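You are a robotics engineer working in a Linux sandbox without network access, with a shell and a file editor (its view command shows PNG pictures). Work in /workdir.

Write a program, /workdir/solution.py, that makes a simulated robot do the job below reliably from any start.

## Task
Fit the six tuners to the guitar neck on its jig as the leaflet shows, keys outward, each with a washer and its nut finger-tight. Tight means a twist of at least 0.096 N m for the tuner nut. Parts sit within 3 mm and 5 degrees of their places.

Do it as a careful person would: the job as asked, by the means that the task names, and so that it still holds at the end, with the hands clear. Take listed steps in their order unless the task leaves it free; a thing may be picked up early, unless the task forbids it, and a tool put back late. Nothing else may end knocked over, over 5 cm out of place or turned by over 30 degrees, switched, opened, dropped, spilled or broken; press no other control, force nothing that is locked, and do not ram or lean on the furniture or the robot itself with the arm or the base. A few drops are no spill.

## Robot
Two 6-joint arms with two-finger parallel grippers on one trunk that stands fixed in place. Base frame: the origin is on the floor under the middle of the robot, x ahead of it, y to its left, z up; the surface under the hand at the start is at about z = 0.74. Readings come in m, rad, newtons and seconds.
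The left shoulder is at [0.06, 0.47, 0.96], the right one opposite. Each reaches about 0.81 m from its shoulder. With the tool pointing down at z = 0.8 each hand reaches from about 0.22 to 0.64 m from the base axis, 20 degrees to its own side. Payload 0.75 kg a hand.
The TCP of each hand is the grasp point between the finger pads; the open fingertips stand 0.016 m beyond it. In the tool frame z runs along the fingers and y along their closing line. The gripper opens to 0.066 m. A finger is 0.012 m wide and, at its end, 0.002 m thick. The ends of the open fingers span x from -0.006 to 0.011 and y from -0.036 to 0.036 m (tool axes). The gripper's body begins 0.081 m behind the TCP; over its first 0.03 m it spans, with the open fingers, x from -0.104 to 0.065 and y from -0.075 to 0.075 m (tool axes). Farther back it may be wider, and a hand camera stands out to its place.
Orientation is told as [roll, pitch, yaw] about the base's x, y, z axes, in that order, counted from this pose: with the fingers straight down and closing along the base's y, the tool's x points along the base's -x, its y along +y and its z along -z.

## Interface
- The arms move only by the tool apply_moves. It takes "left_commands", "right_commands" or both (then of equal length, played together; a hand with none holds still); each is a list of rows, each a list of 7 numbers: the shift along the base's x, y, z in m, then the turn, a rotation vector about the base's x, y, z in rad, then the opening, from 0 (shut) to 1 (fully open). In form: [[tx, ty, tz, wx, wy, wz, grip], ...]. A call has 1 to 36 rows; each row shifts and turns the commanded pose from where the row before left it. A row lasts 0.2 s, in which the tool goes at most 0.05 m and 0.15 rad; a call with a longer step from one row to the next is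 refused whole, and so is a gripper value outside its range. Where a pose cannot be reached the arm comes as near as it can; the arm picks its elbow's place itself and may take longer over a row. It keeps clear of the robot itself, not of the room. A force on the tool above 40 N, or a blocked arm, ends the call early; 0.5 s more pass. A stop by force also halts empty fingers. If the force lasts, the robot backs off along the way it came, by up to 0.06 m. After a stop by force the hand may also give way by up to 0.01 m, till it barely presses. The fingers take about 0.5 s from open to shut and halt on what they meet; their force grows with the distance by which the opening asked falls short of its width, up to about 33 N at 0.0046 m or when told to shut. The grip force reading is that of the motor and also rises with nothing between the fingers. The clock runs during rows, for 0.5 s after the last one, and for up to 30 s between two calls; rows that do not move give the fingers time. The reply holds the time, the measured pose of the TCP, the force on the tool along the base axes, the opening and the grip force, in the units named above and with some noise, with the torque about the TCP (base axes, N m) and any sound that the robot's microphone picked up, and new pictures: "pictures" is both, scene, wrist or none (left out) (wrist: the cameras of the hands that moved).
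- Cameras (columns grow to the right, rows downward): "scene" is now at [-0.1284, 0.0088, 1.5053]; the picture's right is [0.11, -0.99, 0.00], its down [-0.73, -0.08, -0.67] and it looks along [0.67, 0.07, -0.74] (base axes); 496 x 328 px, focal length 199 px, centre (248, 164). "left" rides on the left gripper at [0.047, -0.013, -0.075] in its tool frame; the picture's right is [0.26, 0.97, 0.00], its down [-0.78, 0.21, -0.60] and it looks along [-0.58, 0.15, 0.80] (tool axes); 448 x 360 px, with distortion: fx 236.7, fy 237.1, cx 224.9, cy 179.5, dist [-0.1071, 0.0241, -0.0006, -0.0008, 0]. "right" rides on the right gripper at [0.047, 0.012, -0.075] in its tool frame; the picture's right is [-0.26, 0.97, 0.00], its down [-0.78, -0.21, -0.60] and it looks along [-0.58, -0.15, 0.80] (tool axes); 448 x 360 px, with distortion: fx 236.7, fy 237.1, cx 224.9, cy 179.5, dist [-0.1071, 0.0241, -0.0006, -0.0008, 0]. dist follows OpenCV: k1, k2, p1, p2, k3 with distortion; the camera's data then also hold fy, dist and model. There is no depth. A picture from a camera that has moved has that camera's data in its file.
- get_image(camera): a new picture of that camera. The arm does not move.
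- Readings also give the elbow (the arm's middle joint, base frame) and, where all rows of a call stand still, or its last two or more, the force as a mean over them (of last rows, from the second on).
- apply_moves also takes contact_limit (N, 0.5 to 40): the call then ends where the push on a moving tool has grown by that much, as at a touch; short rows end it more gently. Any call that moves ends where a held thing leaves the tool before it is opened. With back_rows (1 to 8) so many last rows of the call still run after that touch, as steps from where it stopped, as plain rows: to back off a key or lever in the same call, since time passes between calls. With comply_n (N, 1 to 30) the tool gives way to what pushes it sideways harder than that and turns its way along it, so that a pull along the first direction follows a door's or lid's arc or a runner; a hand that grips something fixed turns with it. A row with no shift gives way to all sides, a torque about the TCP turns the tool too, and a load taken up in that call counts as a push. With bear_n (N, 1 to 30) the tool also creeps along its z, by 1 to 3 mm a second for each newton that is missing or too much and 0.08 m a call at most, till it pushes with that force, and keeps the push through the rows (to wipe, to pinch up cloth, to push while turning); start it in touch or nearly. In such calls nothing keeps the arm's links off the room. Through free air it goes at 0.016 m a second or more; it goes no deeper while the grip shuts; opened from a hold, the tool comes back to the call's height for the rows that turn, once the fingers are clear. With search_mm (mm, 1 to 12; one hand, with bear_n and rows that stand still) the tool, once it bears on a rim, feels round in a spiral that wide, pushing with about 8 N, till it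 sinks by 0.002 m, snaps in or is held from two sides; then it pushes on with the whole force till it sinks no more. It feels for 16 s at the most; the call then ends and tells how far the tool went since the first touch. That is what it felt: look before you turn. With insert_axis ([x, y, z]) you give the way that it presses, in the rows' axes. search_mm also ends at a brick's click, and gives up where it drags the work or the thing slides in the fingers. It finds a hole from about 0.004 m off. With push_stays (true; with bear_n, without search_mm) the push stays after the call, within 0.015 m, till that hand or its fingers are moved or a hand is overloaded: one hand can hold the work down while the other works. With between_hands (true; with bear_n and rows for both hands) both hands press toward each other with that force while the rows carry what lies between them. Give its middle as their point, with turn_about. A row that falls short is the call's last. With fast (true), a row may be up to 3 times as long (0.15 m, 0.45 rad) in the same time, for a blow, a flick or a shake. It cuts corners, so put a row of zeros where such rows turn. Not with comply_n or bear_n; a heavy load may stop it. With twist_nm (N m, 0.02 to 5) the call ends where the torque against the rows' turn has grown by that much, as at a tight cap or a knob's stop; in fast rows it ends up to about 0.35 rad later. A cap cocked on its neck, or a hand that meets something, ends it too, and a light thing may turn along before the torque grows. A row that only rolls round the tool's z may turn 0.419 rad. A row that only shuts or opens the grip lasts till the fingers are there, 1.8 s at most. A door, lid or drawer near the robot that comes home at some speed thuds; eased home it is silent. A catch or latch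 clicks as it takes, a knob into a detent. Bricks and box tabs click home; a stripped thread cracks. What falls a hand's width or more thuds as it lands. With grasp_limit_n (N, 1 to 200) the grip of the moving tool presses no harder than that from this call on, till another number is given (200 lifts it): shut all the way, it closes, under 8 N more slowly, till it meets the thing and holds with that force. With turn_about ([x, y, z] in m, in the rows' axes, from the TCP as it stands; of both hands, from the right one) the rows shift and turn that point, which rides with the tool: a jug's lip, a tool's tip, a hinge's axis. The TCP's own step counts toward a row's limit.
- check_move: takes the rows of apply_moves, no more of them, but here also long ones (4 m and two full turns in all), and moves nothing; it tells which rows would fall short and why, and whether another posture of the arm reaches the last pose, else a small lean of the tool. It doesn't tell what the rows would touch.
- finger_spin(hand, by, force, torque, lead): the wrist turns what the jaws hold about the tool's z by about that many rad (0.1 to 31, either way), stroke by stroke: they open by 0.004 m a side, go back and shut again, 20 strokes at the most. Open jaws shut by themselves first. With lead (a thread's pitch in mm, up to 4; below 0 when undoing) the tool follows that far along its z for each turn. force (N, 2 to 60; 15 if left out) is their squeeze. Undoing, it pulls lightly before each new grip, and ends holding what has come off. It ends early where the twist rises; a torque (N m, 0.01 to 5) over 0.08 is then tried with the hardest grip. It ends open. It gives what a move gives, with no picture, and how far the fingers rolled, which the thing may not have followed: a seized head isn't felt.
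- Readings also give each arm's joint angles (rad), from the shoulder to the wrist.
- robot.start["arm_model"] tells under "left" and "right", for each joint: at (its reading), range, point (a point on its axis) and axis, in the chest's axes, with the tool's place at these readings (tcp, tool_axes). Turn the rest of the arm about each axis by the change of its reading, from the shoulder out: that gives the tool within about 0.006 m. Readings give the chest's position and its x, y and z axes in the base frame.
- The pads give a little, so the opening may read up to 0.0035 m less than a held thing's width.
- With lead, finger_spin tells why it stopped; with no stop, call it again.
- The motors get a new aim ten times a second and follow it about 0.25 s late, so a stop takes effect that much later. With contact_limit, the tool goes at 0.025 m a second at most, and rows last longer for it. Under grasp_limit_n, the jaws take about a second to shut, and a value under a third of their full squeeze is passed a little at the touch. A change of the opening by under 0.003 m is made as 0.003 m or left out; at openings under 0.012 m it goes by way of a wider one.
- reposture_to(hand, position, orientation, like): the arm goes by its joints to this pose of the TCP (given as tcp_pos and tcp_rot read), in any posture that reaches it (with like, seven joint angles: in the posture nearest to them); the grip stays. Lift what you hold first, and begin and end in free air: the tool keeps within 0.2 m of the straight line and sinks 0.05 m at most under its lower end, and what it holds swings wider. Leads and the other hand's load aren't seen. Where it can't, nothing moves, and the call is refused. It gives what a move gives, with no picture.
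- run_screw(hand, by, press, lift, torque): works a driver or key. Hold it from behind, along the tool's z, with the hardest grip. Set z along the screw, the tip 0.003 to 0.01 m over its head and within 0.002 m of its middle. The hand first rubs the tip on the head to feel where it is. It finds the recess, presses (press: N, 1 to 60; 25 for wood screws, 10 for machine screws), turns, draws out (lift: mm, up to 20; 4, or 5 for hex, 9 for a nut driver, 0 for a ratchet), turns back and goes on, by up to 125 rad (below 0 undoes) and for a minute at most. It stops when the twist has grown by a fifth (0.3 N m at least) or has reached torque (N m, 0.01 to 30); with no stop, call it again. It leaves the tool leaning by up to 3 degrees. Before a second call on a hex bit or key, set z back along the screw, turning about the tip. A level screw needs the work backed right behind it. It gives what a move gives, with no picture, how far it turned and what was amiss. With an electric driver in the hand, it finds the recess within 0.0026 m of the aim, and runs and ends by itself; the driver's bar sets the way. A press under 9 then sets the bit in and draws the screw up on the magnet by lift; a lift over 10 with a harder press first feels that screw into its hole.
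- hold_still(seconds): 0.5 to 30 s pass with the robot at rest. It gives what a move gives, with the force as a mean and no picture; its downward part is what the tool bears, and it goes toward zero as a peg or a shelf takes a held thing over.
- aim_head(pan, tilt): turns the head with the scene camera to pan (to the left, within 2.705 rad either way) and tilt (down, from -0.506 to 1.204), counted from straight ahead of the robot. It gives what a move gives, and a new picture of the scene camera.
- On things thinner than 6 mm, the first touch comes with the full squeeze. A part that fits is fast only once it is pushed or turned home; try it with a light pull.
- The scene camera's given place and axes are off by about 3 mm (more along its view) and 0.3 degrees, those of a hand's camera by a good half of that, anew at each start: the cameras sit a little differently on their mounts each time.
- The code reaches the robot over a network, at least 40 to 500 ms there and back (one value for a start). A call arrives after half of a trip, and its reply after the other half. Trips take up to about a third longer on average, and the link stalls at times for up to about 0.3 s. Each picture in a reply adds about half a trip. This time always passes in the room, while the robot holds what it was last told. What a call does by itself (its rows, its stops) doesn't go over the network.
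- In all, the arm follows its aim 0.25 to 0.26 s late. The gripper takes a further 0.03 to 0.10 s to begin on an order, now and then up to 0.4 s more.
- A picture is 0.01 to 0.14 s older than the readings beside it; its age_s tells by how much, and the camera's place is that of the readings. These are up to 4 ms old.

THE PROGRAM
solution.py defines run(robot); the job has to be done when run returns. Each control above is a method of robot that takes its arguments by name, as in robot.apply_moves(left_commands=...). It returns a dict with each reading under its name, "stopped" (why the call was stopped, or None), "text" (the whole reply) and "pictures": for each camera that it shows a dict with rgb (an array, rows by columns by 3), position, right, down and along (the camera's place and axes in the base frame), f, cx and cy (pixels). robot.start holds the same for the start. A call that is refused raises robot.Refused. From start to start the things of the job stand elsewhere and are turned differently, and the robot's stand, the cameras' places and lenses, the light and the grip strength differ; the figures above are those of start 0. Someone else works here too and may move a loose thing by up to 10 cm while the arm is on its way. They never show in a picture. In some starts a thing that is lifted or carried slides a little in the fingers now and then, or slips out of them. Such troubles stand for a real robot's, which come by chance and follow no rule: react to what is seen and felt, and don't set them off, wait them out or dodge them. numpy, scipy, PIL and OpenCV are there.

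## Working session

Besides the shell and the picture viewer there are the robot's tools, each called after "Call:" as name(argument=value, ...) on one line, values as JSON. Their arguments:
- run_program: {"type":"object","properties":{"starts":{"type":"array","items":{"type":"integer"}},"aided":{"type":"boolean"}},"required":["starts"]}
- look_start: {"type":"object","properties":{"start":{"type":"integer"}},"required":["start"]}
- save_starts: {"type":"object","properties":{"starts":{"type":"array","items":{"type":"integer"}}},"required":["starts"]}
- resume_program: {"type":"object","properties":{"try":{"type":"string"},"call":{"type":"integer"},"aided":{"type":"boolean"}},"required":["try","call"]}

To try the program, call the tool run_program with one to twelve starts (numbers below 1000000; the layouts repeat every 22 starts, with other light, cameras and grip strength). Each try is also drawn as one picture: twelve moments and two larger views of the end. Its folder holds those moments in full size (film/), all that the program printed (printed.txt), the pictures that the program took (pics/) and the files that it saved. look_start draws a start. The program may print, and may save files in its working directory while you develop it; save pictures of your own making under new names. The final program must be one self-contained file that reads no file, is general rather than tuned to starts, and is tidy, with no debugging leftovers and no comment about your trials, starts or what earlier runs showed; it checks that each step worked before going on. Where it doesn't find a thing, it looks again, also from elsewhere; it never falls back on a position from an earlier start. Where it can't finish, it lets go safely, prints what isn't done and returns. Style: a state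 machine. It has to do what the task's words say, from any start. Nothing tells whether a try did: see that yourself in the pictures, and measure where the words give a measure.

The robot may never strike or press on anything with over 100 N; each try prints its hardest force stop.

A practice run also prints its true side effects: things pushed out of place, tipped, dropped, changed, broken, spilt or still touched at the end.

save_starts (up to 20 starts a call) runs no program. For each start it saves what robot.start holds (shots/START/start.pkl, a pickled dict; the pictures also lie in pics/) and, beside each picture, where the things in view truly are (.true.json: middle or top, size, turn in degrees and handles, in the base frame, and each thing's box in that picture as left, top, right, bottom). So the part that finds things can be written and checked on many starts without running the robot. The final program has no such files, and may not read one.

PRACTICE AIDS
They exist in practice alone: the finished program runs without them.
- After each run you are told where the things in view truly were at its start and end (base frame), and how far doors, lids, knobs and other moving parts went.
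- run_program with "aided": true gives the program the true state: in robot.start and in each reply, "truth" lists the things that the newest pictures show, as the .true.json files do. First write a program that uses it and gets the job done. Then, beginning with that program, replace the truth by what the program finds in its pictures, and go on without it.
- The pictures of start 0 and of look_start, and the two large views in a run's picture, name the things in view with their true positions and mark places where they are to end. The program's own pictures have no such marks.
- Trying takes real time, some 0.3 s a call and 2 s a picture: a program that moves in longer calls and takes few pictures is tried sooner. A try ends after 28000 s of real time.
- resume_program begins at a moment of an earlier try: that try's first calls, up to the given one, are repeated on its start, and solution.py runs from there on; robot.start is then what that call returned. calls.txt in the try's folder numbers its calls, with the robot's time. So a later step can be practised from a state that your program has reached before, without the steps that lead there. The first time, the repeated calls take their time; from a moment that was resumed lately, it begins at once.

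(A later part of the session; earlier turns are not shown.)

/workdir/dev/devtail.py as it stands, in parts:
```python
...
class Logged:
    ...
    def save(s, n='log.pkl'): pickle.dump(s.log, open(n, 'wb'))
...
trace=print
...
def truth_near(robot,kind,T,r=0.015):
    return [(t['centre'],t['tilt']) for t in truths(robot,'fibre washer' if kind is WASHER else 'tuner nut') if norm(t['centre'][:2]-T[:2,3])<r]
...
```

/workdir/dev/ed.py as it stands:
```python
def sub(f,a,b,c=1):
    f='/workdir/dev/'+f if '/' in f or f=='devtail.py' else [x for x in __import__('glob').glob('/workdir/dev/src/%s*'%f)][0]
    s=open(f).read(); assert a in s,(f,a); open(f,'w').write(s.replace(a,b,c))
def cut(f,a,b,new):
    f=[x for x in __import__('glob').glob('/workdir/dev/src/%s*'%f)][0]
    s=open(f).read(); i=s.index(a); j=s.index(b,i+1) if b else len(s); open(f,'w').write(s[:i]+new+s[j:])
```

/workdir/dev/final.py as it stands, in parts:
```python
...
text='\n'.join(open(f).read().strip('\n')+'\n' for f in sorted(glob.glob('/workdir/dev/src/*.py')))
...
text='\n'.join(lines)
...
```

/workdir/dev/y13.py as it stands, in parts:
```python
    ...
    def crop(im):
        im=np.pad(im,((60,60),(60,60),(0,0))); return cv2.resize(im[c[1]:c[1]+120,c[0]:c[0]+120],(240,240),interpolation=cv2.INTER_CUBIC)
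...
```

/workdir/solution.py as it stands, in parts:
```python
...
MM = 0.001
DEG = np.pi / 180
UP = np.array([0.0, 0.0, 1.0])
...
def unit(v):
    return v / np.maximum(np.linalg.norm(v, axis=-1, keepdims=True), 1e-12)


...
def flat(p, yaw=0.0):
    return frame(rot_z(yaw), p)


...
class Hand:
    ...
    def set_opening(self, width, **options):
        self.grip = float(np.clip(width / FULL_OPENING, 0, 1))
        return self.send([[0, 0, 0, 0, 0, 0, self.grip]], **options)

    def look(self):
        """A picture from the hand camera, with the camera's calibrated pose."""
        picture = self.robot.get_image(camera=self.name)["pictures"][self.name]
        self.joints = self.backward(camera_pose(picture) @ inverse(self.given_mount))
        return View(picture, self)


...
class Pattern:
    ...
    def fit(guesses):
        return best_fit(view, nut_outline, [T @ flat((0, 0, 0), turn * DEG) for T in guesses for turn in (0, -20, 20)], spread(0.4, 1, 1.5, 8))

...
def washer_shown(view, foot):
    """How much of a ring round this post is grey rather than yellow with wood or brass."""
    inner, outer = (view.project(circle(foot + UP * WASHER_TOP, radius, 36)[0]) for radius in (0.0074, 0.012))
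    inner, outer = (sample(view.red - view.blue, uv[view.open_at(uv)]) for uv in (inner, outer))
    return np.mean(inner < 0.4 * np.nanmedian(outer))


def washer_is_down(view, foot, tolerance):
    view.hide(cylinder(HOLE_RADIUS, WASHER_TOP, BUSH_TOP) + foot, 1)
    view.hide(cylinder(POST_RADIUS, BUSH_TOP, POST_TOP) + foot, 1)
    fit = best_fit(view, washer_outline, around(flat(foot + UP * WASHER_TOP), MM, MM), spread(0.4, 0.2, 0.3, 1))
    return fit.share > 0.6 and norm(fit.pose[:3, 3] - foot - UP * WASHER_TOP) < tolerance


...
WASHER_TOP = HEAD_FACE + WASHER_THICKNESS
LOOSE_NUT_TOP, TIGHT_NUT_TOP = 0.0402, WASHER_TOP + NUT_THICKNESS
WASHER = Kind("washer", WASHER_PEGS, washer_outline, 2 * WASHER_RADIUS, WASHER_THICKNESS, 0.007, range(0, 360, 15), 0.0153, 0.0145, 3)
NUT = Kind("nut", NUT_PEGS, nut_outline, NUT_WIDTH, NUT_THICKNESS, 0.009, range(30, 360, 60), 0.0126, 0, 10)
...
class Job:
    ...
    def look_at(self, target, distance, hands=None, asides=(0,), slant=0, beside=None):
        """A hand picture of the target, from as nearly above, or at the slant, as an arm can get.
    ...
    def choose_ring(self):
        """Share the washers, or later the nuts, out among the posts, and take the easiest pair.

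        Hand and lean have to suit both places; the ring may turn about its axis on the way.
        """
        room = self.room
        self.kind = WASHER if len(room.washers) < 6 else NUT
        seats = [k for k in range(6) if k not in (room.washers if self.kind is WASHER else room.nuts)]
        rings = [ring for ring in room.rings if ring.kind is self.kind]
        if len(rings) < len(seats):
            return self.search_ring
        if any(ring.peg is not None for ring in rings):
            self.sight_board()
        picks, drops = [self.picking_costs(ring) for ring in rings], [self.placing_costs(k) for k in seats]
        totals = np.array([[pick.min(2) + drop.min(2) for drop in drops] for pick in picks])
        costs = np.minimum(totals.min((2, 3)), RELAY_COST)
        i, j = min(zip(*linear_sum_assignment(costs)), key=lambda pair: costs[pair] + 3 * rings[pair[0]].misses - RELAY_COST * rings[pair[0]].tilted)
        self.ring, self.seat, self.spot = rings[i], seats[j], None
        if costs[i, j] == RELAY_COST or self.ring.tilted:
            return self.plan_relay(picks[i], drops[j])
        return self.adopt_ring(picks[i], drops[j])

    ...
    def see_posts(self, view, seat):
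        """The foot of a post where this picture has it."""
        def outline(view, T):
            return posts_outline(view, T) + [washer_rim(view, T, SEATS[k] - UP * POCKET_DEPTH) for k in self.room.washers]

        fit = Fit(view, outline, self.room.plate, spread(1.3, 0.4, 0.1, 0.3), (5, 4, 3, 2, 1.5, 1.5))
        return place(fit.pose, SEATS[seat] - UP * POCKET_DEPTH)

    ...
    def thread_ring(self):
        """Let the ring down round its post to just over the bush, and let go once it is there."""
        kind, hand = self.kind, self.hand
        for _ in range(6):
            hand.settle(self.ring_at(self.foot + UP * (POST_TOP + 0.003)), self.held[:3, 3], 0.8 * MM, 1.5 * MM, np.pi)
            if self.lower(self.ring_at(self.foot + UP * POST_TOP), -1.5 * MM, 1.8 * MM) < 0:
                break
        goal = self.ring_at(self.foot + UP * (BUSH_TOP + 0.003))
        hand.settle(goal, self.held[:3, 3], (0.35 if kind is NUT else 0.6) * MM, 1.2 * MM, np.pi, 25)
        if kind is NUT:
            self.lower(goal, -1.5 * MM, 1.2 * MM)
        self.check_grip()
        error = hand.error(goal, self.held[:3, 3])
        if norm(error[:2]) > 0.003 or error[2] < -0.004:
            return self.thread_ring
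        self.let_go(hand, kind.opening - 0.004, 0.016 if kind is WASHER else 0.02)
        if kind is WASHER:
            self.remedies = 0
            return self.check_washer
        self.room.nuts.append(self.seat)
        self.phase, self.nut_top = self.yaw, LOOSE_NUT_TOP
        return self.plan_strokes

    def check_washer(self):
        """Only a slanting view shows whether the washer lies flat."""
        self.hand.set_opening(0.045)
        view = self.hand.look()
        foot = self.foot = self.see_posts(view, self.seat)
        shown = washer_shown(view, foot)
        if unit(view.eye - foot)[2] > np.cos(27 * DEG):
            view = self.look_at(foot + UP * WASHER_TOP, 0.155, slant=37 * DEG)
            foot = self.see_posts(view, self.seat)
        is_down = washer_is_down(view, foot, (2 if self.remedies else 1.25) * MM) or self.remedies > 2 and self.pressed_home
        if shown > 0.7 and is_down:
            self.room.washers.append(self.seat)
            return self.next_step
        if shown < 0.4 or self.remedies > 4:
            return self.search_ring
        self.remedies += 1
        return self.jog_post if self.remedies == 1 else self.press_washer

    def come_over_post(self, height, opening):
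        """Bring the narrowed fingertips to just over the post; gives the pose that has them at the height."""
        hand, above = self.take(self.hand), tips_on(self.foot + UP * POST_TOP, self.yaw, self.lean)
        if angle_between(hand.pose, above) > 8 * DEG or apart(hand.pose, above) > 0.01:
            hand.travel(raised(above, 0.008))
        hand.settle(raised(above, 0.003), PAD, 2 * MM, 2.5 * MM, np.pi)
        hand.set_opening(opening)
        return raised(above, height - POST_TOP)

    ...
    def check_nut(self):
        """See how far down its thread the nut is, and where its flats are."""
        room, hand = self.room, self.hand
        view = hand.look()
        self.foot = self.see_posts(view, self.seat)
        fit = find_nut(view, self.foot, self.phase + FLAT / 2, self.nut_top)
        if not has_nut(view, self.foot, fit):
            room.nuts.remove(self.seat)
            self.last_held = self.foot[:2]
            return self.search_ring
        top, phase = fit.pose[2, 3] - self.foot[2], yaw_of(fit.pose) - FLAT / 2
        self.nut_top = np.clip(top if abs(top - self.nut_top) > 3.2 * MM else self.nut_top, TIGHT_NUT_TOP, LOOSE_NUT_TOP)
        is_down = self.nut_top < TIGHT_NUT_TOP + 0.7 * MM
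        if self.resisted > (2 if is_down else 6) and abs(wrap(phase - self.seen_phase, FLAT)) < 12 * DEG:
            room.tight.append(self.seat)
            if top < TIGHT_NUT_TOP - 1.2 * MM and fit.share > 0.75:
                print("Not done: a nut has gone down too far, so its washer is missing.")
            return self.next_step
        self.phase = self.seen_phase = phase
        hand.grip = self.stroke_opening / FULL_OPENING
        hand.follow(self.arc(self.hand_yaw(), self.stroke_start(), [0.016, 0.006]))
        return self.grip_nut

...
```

View /workdir/v/e.png

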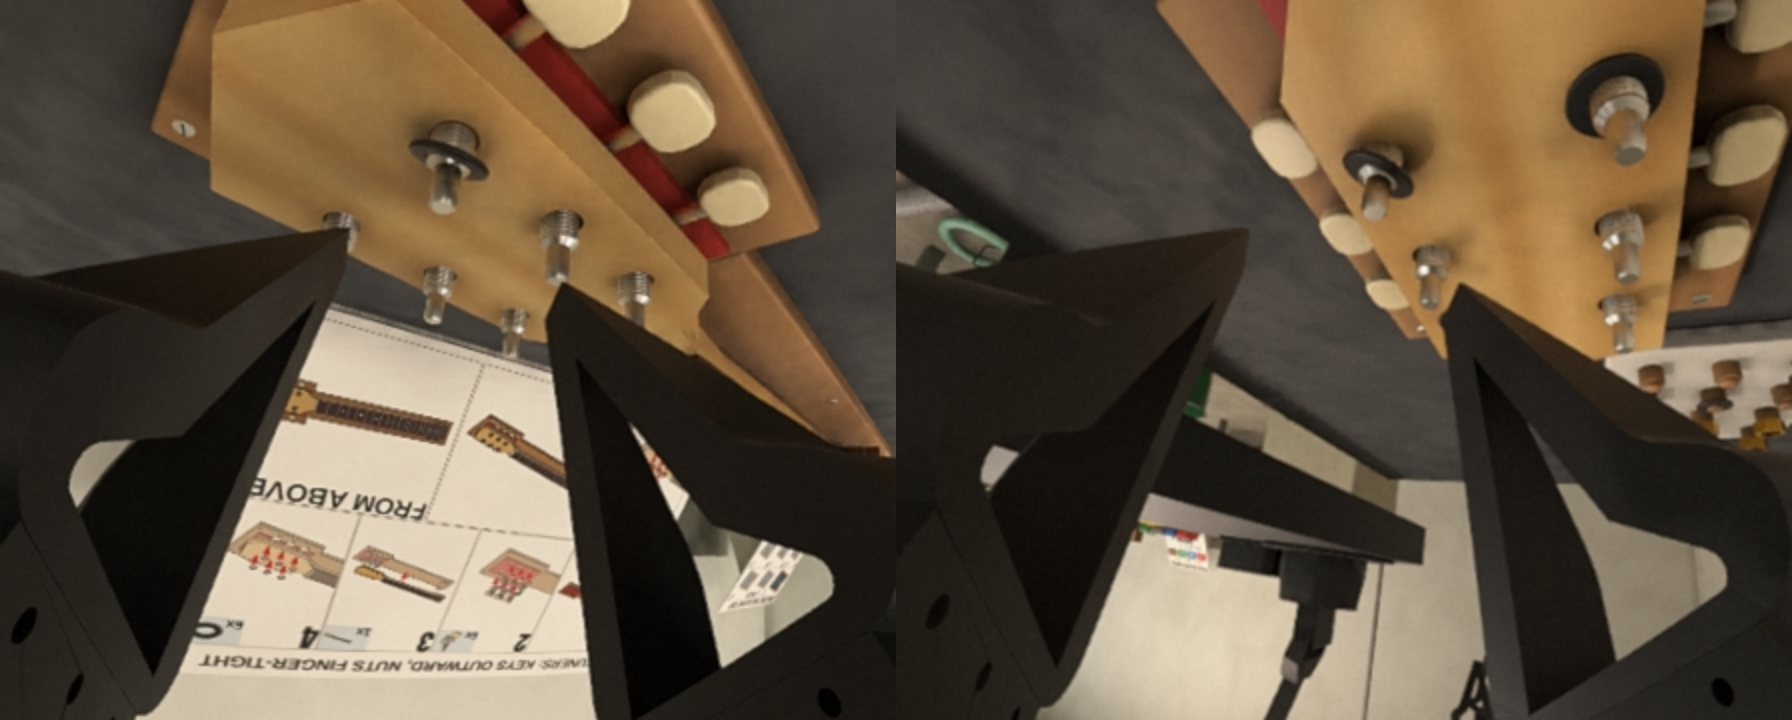

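View /workdir/v/d.png

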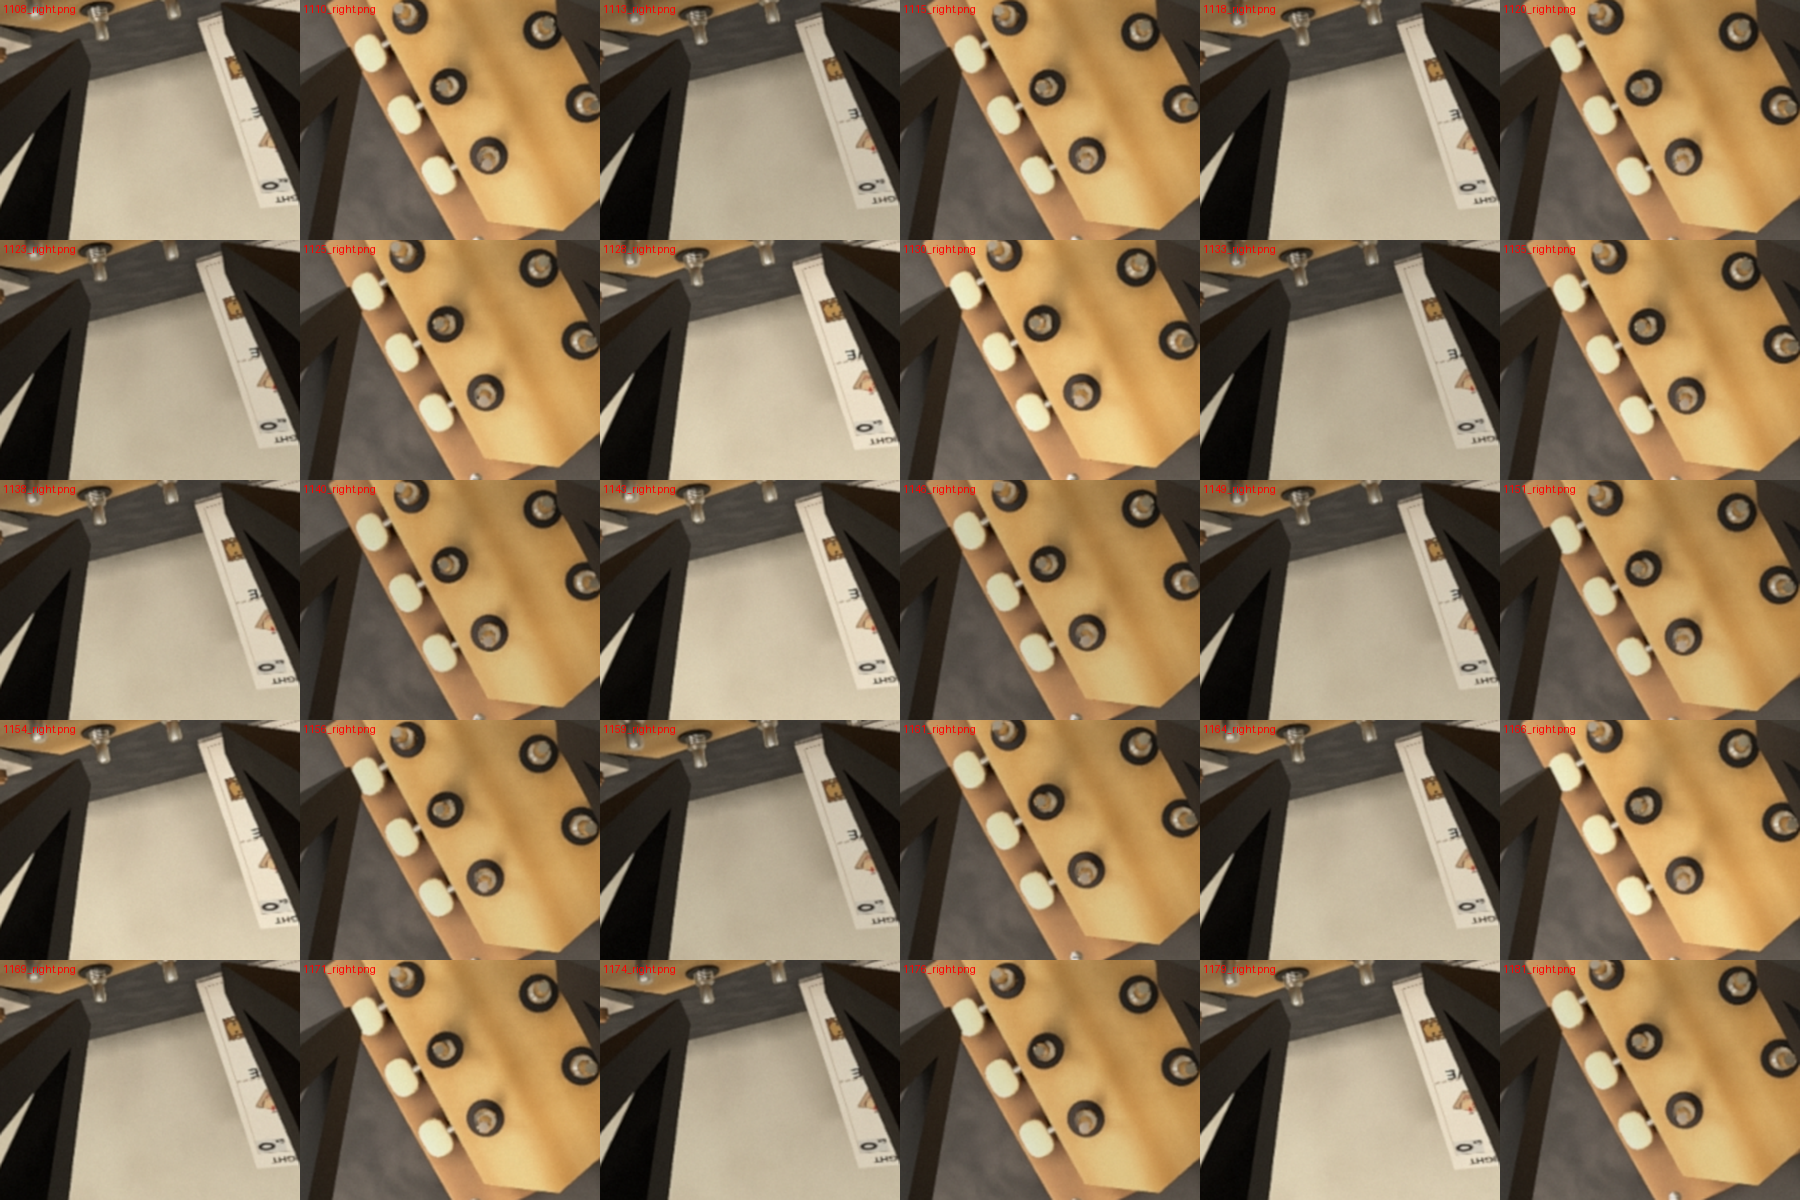

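View /workdir/v/f.png

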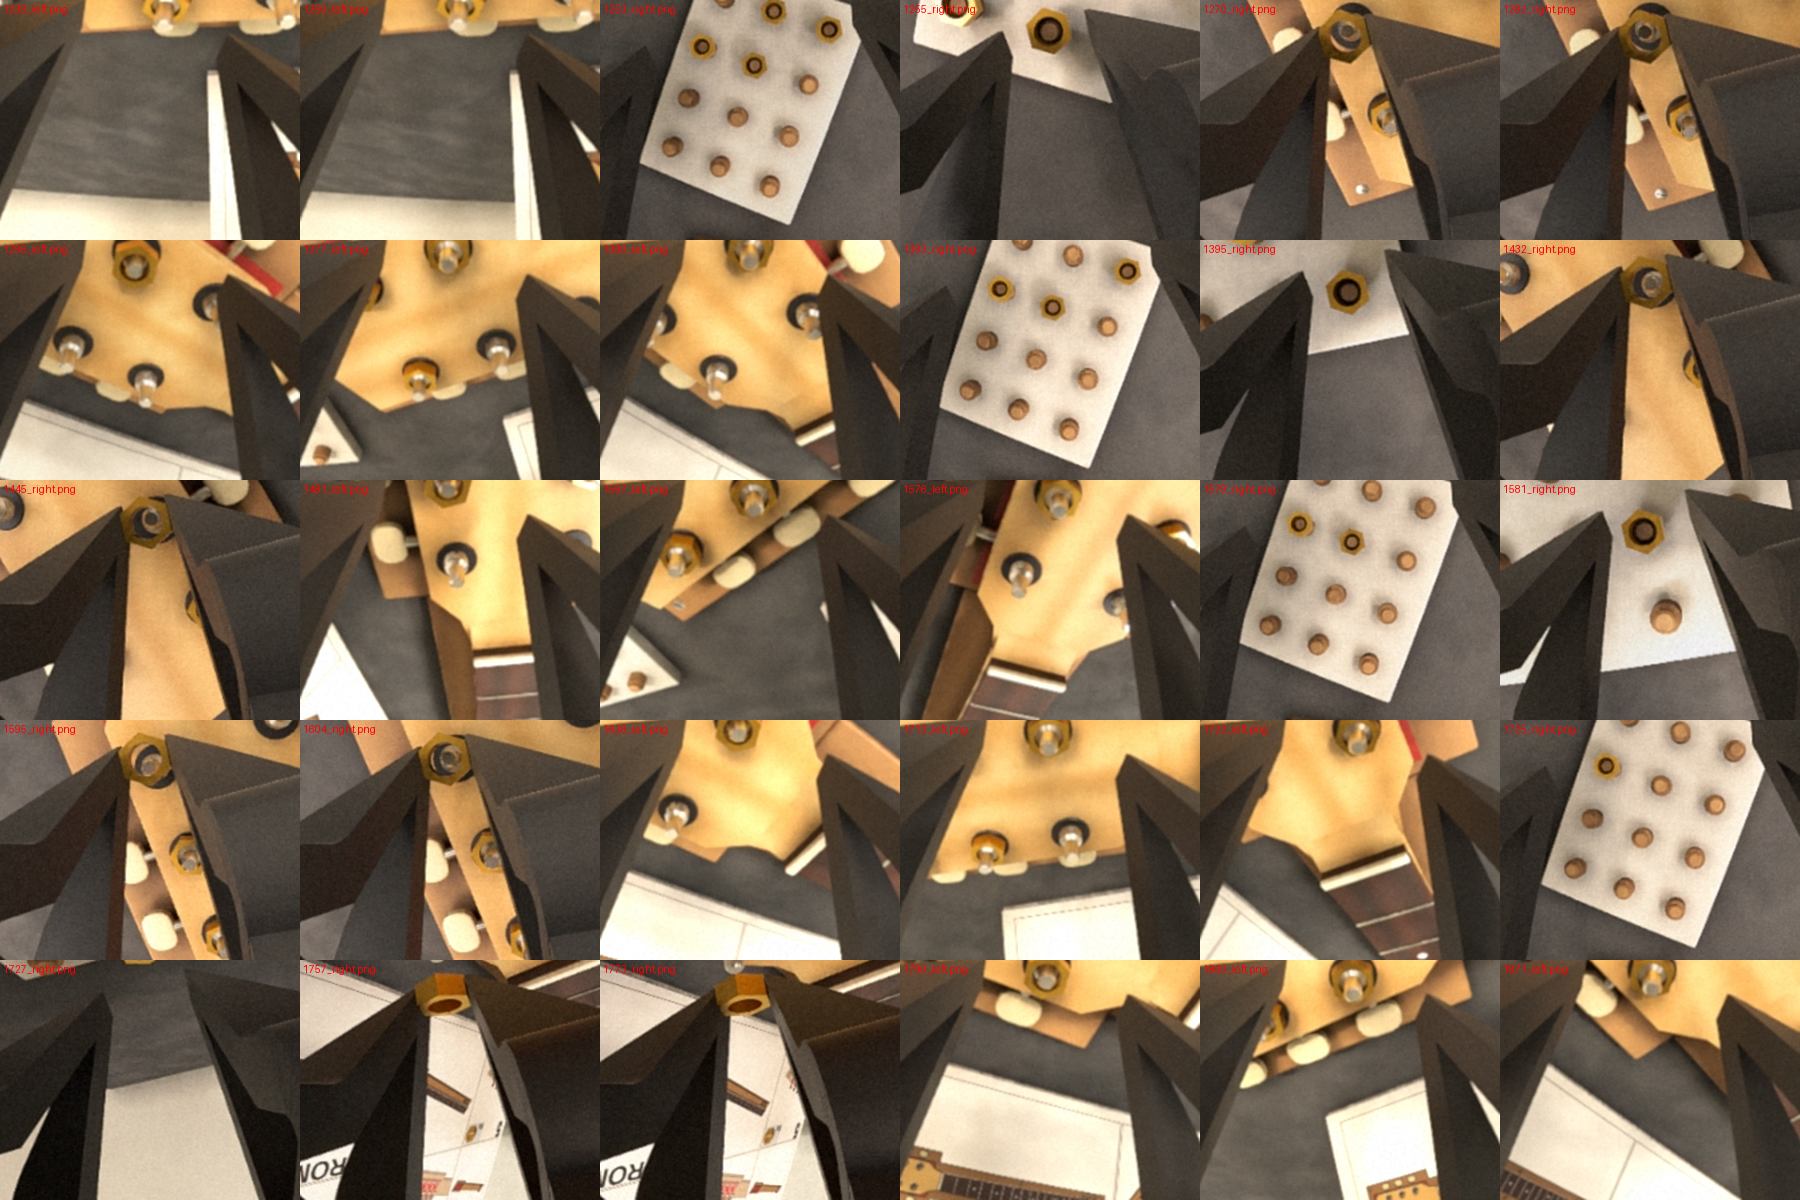

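View /workdir/runs/075_start176/film.png

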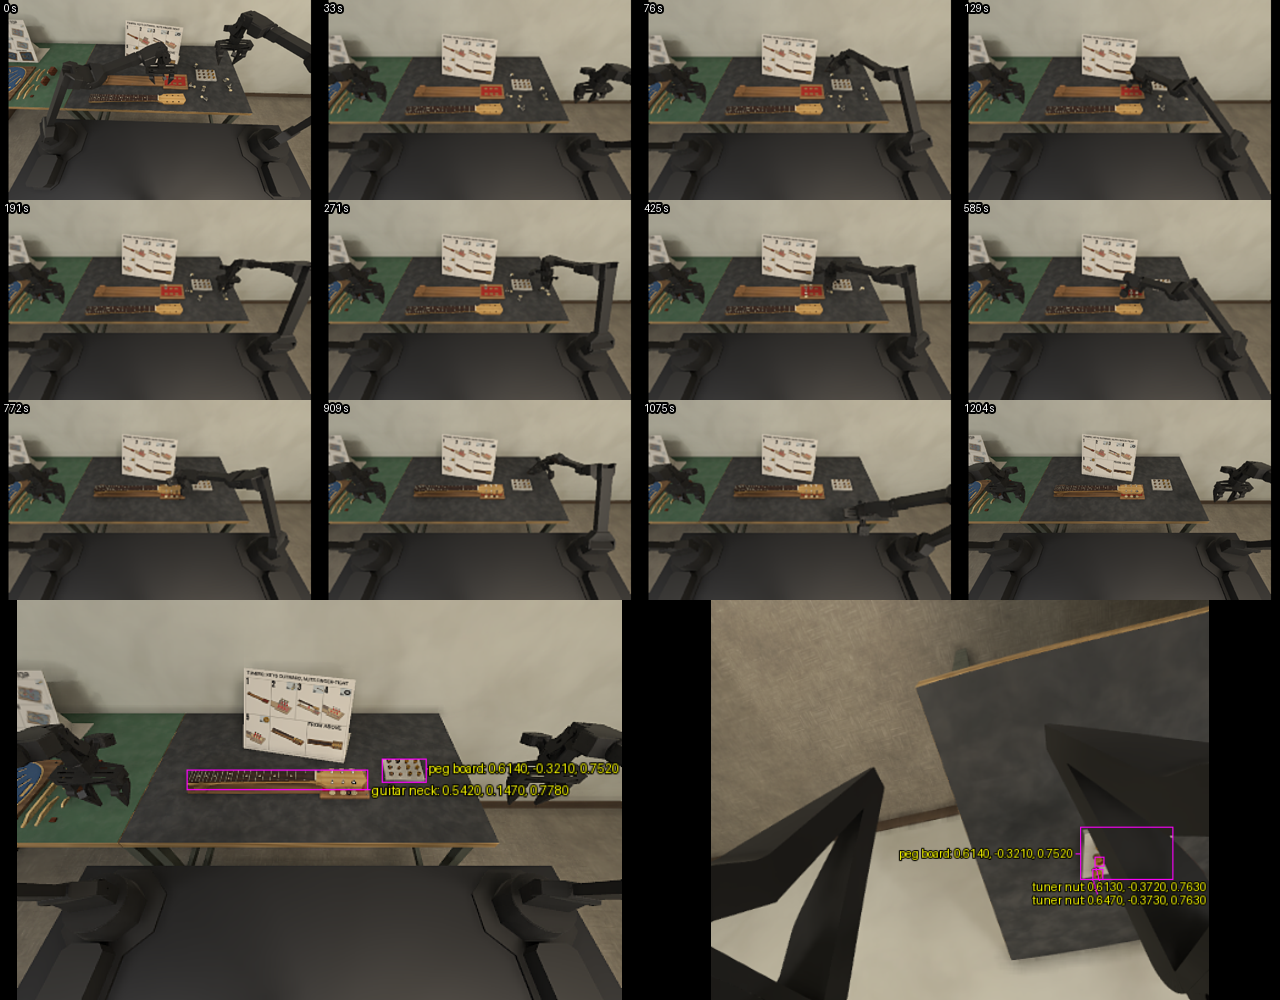

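```bash
cd /workdir/dev; cp -r src src_075; cp ../solution.py solution_075.py; cat > p.py <<'EOF'
from ed import *
cut('74','    def check_washer(self):','    def come_over_post','''    def judge_washer(self, view, foot):
        """How much of a washer shows round the post, and whether it is down on the wood."""
        shown = washer_shown(view, foot)
        return shown, washer_is_down(view, foot, (2 if self.remedies else 1.25) * MM) or self.remedies > 2 and self.pressed_home

    def check_washer(self):
        """Only a slanting view shows whether the washer lies flat, and a grazing one may miss it altogether."""
        seen_from_above, self.seen_from_above = self.seen_from_above, False
        self.hand.set_opening(0.045)
        view = self.hand.look()
        self.foot = self.see_posts(view, self.seat)
        shown, is_down = self.judge_washer(view, self.foot)
        slant = np.arccos(unit(view.eye - self.foot)[2])
        if slant < 27 * DEG or slant > 42 * DEG and not shown > 0.7:
            view = self.look_at(self.foot + UP * WASHER_TOP, 0.155, slant=37 * DEG)
            shown_again, is_down = self.judge_washer(view, self.see_posts(view, self.seat))
            shown = np.fmax(shown, shown_again)
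        trace("after", self.remedies, truth_near(self.robot, WASHER, flat(self.foot)), "slant %.0f" % (slant / DEG))
        if is_down and (shown > 0.7 or seen_from_above):
            self.room.washers.append(self.seat)
            return self.next_step
        if self.remedies > 4 or shown < 0.4 and not seen_from_above:
            return self.search_ring
        self.remedies += 1
        return self.jog_post if self.remedies == 1 else self.press_washer

''')
sub('74','''            self.remedies = 0
            return self.check_washer
        if kind is NUT and''','''            self.remedies, self.seen_from_above = self.remedies % 5, True
            return self.check_washer
        if kind is NUT and''')
sub('74','''            self.remedies = 0
            return self.check_washer
''','''            return self.check_washer
''')
sub('74','''        self.kind = WASHER if len(room.washers) < 6 else NUT
''','''        self.kind = WASHER if len(room.washers) < 6 else NUT
        self.remedies, self.seen_from_above = 0, False
''')
EOF
python3 p.py; python3 final.py
cat > sheet2.py <<'EOF'
import sys,glob,os
from PIL import Image, ImageDraw
run,a,b=sys.argv[1],int(sys.argv[2]),int(sys.argv[3])
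fs=sorted((int(os.path.basename(f).split('_')[0]),f) for f in glob.glob(f'/workdir/runs/{run}/pics/*.png'))
fs=[(n,f) for n,f in fs if a<=n<=b][:int(sys.argv[5])]
W,H=336,300
im=Image.new('RGB',(W*6,H*((len(fs)+5)//6)))
for i,(n,f) in enumerate(fs):
    p=Image.open(f).convert('RGB'); p=p.crop((84,0,364,250)).resize((W,H),Image.LANCZOS)
    ImageDraw.Draw(p).text((3,3),os.path.basename(f),fill=(255,0,0)); im.paste(p,(W*(i%6),H*(i//6)))
im.save(f'/workdir/v/{sys.argv[4]}.png')
EOF
python3 - <<'EOF'
import glob,os,subprocess
fs=sorted(int(os.path.basename(f).split('_')[0]) for f in glob.glob('/workdir/runs/075_start176/pics/*.png'))
print(fs[-100:])
subprocess.run(['python3','sheet2.py','075_start176',str(fs[-92]),'9999','c','24'])
import numpy as np
from PIL import Image
fs=sorted((int(os.path.basename(f).split('_')[0]),f) for f in glob.glob('/workdir/runs/075_start184/pics/*.png'))
sel=[f for n,f in fs if n in (1388,1576,1723,1871)]+[f for n,f in fs if n<1263][-8:]
im=Image.new('RGB',(448*4,360*3))
for i,f in enumerate(sel): im.paste(Image.open(f).crop((112,0,336,180)).resize((448,360),Image.LANCZOS),(448*(i%4),360*(i//4)))
im.save('/workdir/v/f.png'); print([os.path.basename(f) for f in sel])
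EOF
```

```text
unused def run
undefined set()
2500 lines; longest [141, 142, 143, 149, 150] []
[451, 453, 458, 461, 467, 469, 471, 473, 475, 477, 479, 481, 483, 487, 490, 493, 512, 519, 533, 535, 537, 540, 555, 560, 573, 575, 577, 579, 582, 584, 586, 588, 590, 592, 594, 598, 601, 603, 605, 607, 609, 611, 613, 615, 618, 620, 623, 625, 628, 630, 632, 634, 637, 639, 641, 643, 645, 647, 649, 651, 655, 658, 660, 662, 664, 666, 668, 670, 672, 675, 677, 680, 683, 685, 687, 689, 691, 693, 695, 698, 700, 702, 704, 706, 708, 711, 714, 716, 719, 721, 723, 725, 727, 729, 731, 733, 735, 738, 740, 744]
['1576_left.png', '1871_left.png', '1054_right.png', '1069_right.png', '1082_right.png', '1097_left.png', '1239_left.png', '1250_left.png', '1253_right.png', '1255_right.png']
```

View /workdir/v/c.png

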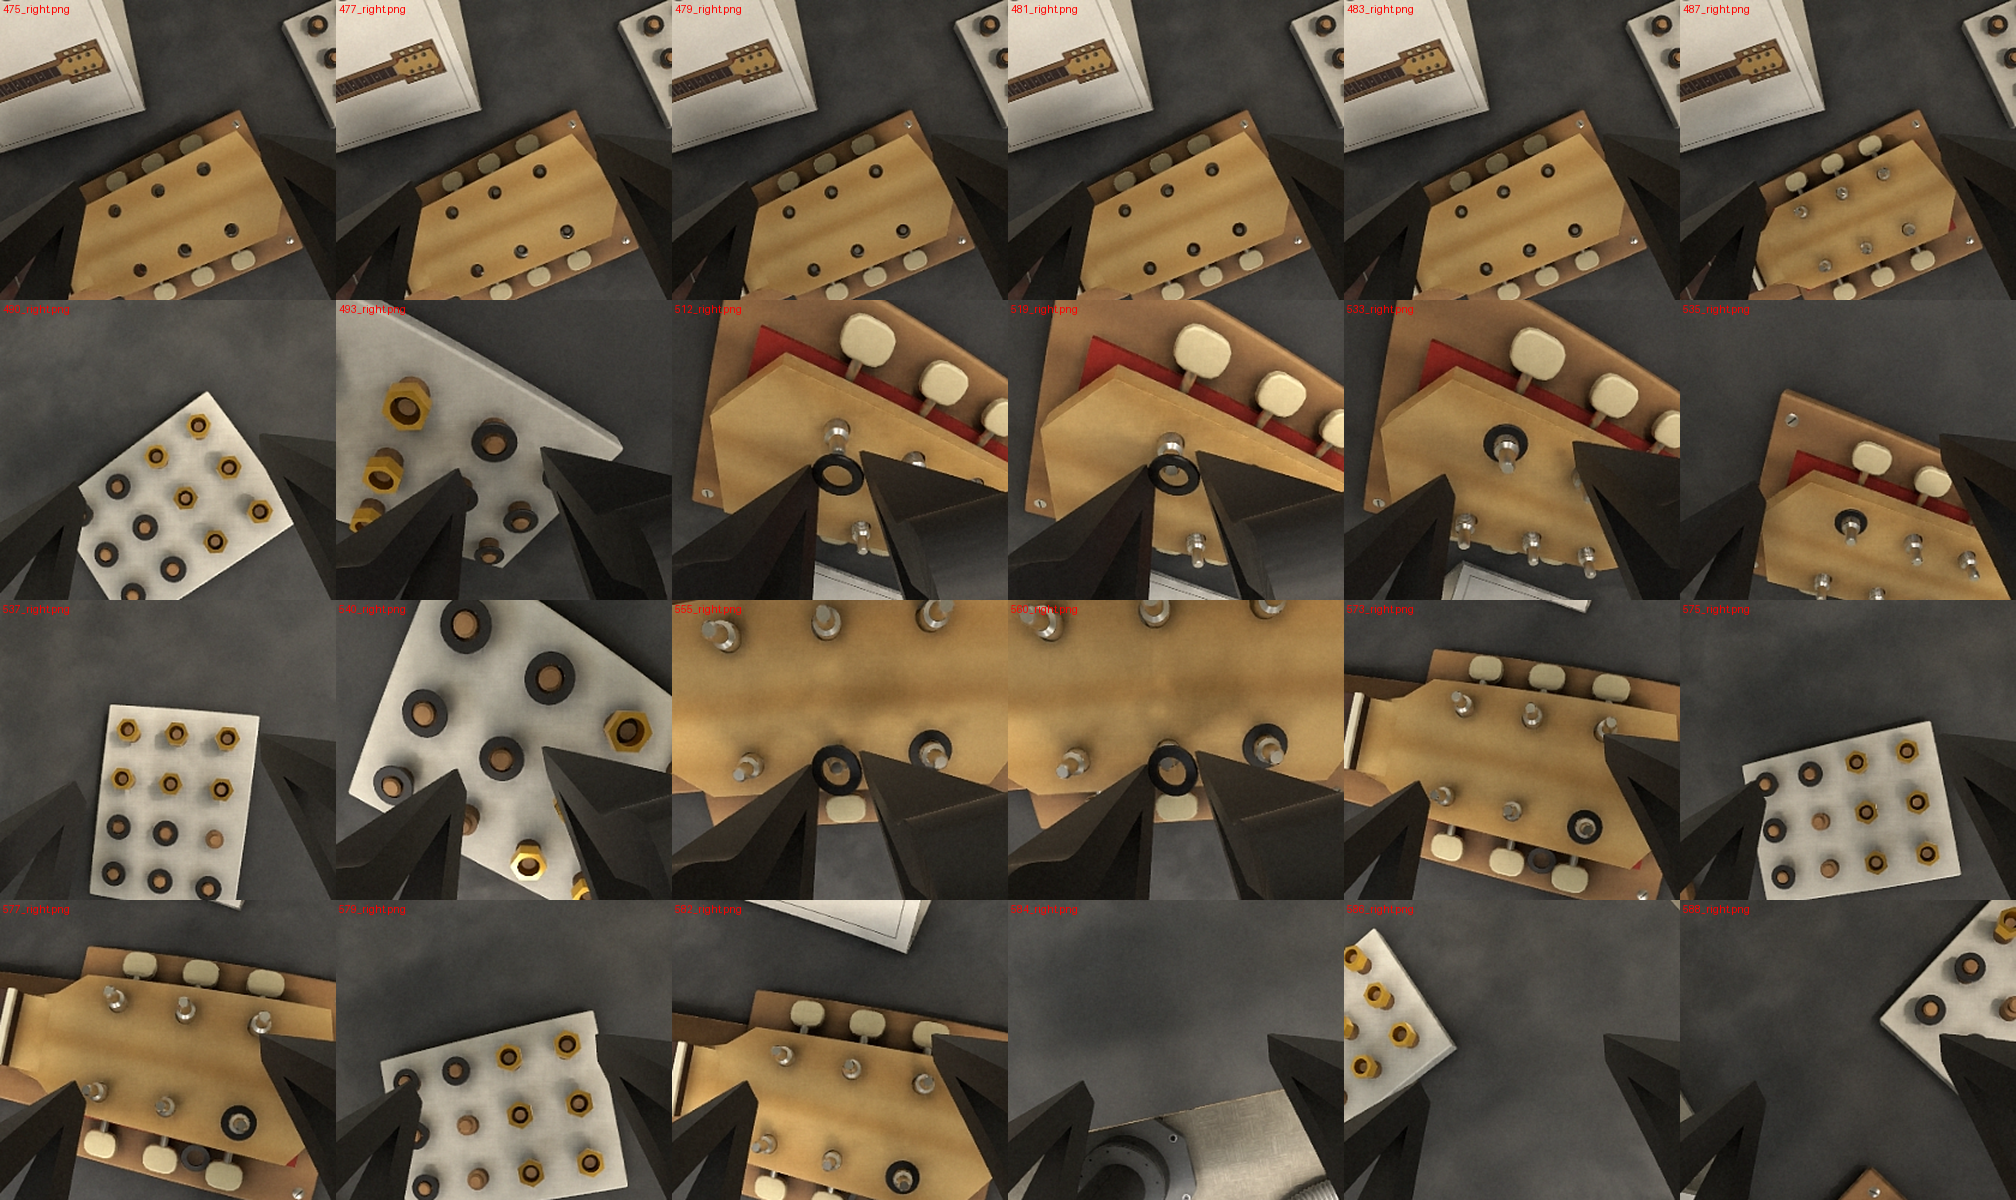

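View /workdir/v/f.png

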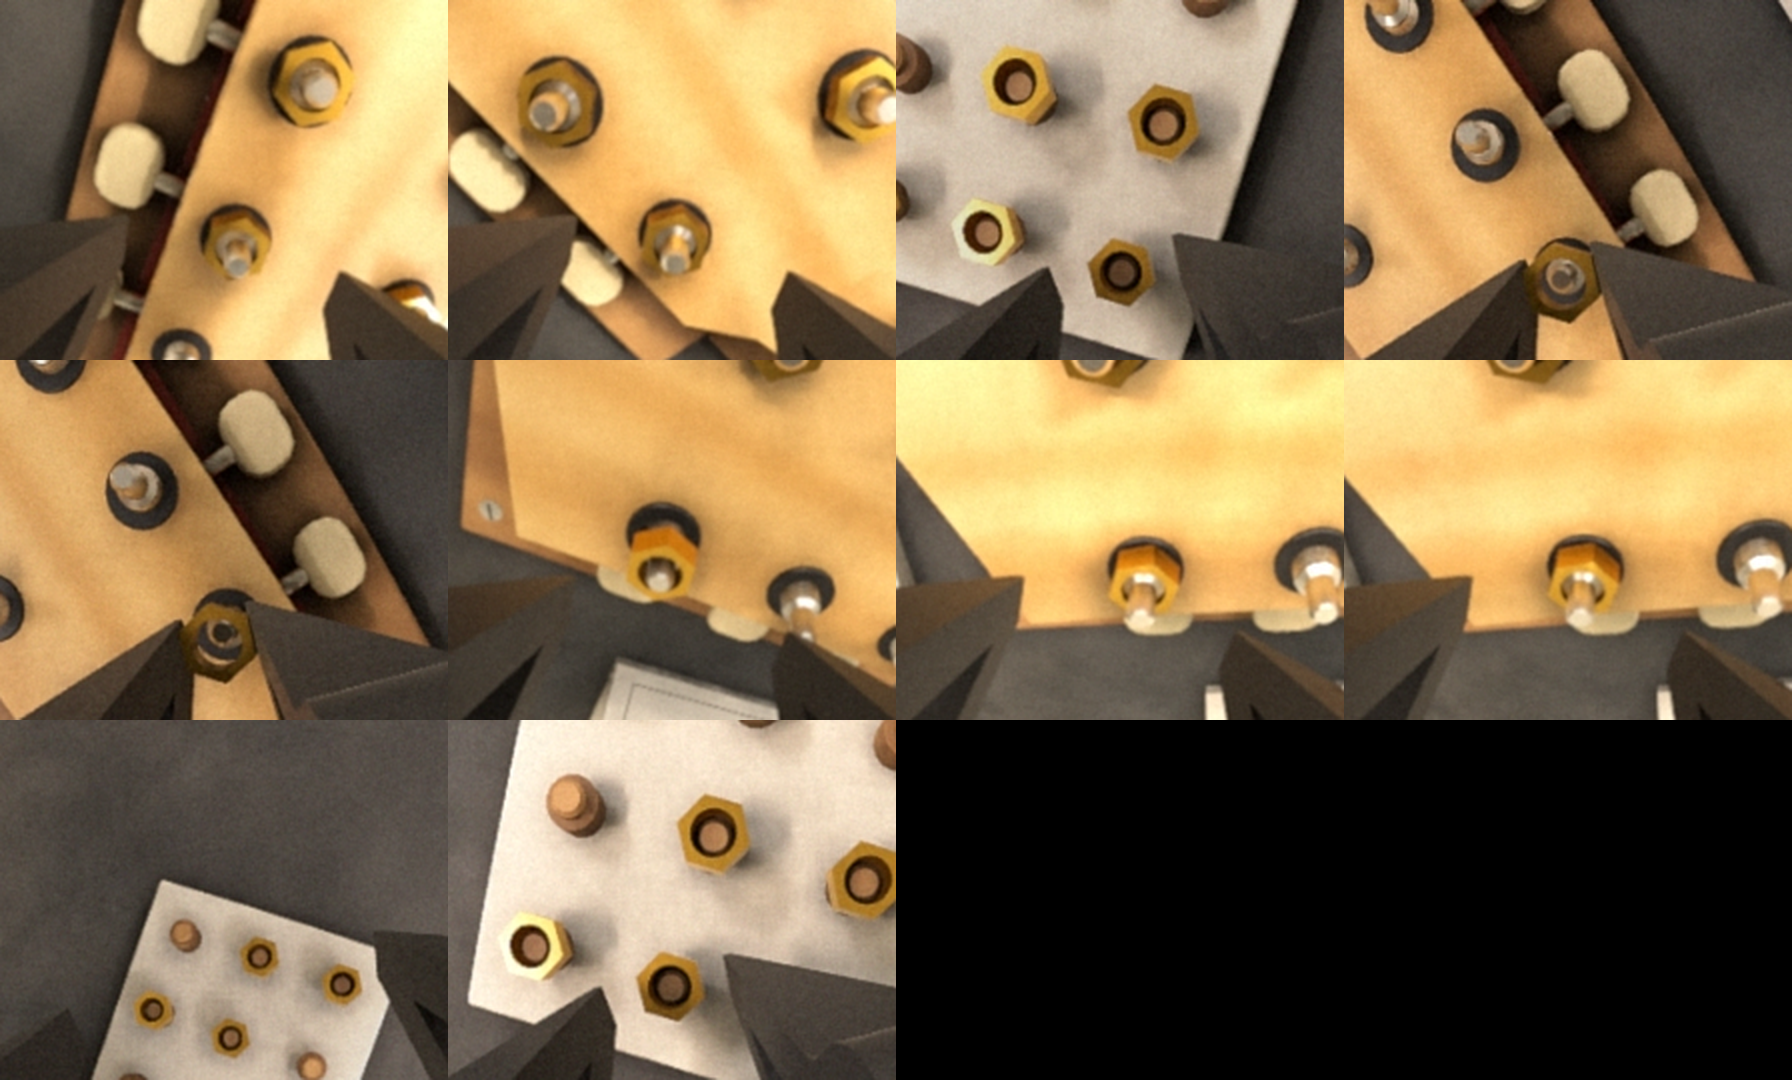

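```bash
cd /workdir/dev; cat > p.py <<'EOF'
from ed import *
sub('76','if top < TIGHT_NUT_TOP - 1.2 * MM and fit.share > 0.75:','if top < TIGHT_NUT_TOP - 1.2 * MM and fit.share > 0.75 and washer_shown(view, self.foot) < 0.05:')
EOF
python3 p.py; python3 final.py; diff solution_075.py ../solution.py; python3 -c "import sys; sys.path.insert(0,'/workdir'); import solution"
```

```text
unused def run
undefined set()
2500 lines; longest [141, 142, 143, 149, 150] []
2029a2030
>         self.remedies, self.seen_from_above = 0, False
2184d2184
<             self.remedies = 0
2189a2190,2194
>     def judge_washer(self, view, foot):
>         """How much of a washer shows round the post, and whether it is down on the wood."""
>         shown = washer_shown(view, foot)
>         return shown, washer_is_down(view, foot, (2 if self.remedies else 1.25) * MM) or self.remedies > 2 and self.pressed_home
> 
2191c2196,2197
<         """Only a slanting view shows whether the washer lies flat."""
---
>         """Only a slanting view shows whether the washer lies flat, and a grazing one may miss it altogether."""
>         seen_from_above, self.seen_from_above = self.seen_from_above, False
2194,2200c2200,2207
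<         foot = self.foot = self.see_posts(view, self.seat)
<         shown = washer_shown(view, foot)
<         if unit(view.eye - foot)[2] > np.cos(27 * DEG):
<             view = self.look_at(foot + UP * WASHER_TOP, 0.155, slant=37 * DEG)
<             foot = self.see_posts(view, self.seat)
<         is_down = washer_is_down(view, foot, (2 if self.remedies else 1.25) * MM) or self.remedies > 2 and self.pressed_home
<         if shown > 0.7 and is_down:
---
>         self.foot = self.see_posts(view, self.seat)
>         shown, is_down = self.judge_washer(view, self.foot)
>         slant = np.arccos(unit(view.eye - self.foot)[2])
>         if slant < 27 * DEG or slant > 42 * DEG and not shown > 0.7:
>             view = self.look_at(self.foot + UP * WASHER_TOP, 0.155, slant=37 * DEG)
>             shown_again, is_down = self.judge_washer(view, self.see_posts(view, self.seat))
>             shown = np.fmax(shown, shown_again)
>         if is_down and (shown > 0.7 or seen_from_above):
2203c2210
<         if shown < 0.4 or self.remedies > 4:
---
>         if self.remedies > 4 or shown < 0.4 and not seen_from_above:
2242c2249
<             self.remedies = 0
---
>             self.remedies, self.seen_from_above = self.remedies % 5, True
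2382c2389
<             if top < TIGHT_NUT_TOP - 1.2 * MM and fit.share > 0.75:
---
>             if top < TIGHT_NUT_TOP - 1.2 * MM and fit.share > 0.75 and washer_shown(view, self.foot) < 0.05:
```

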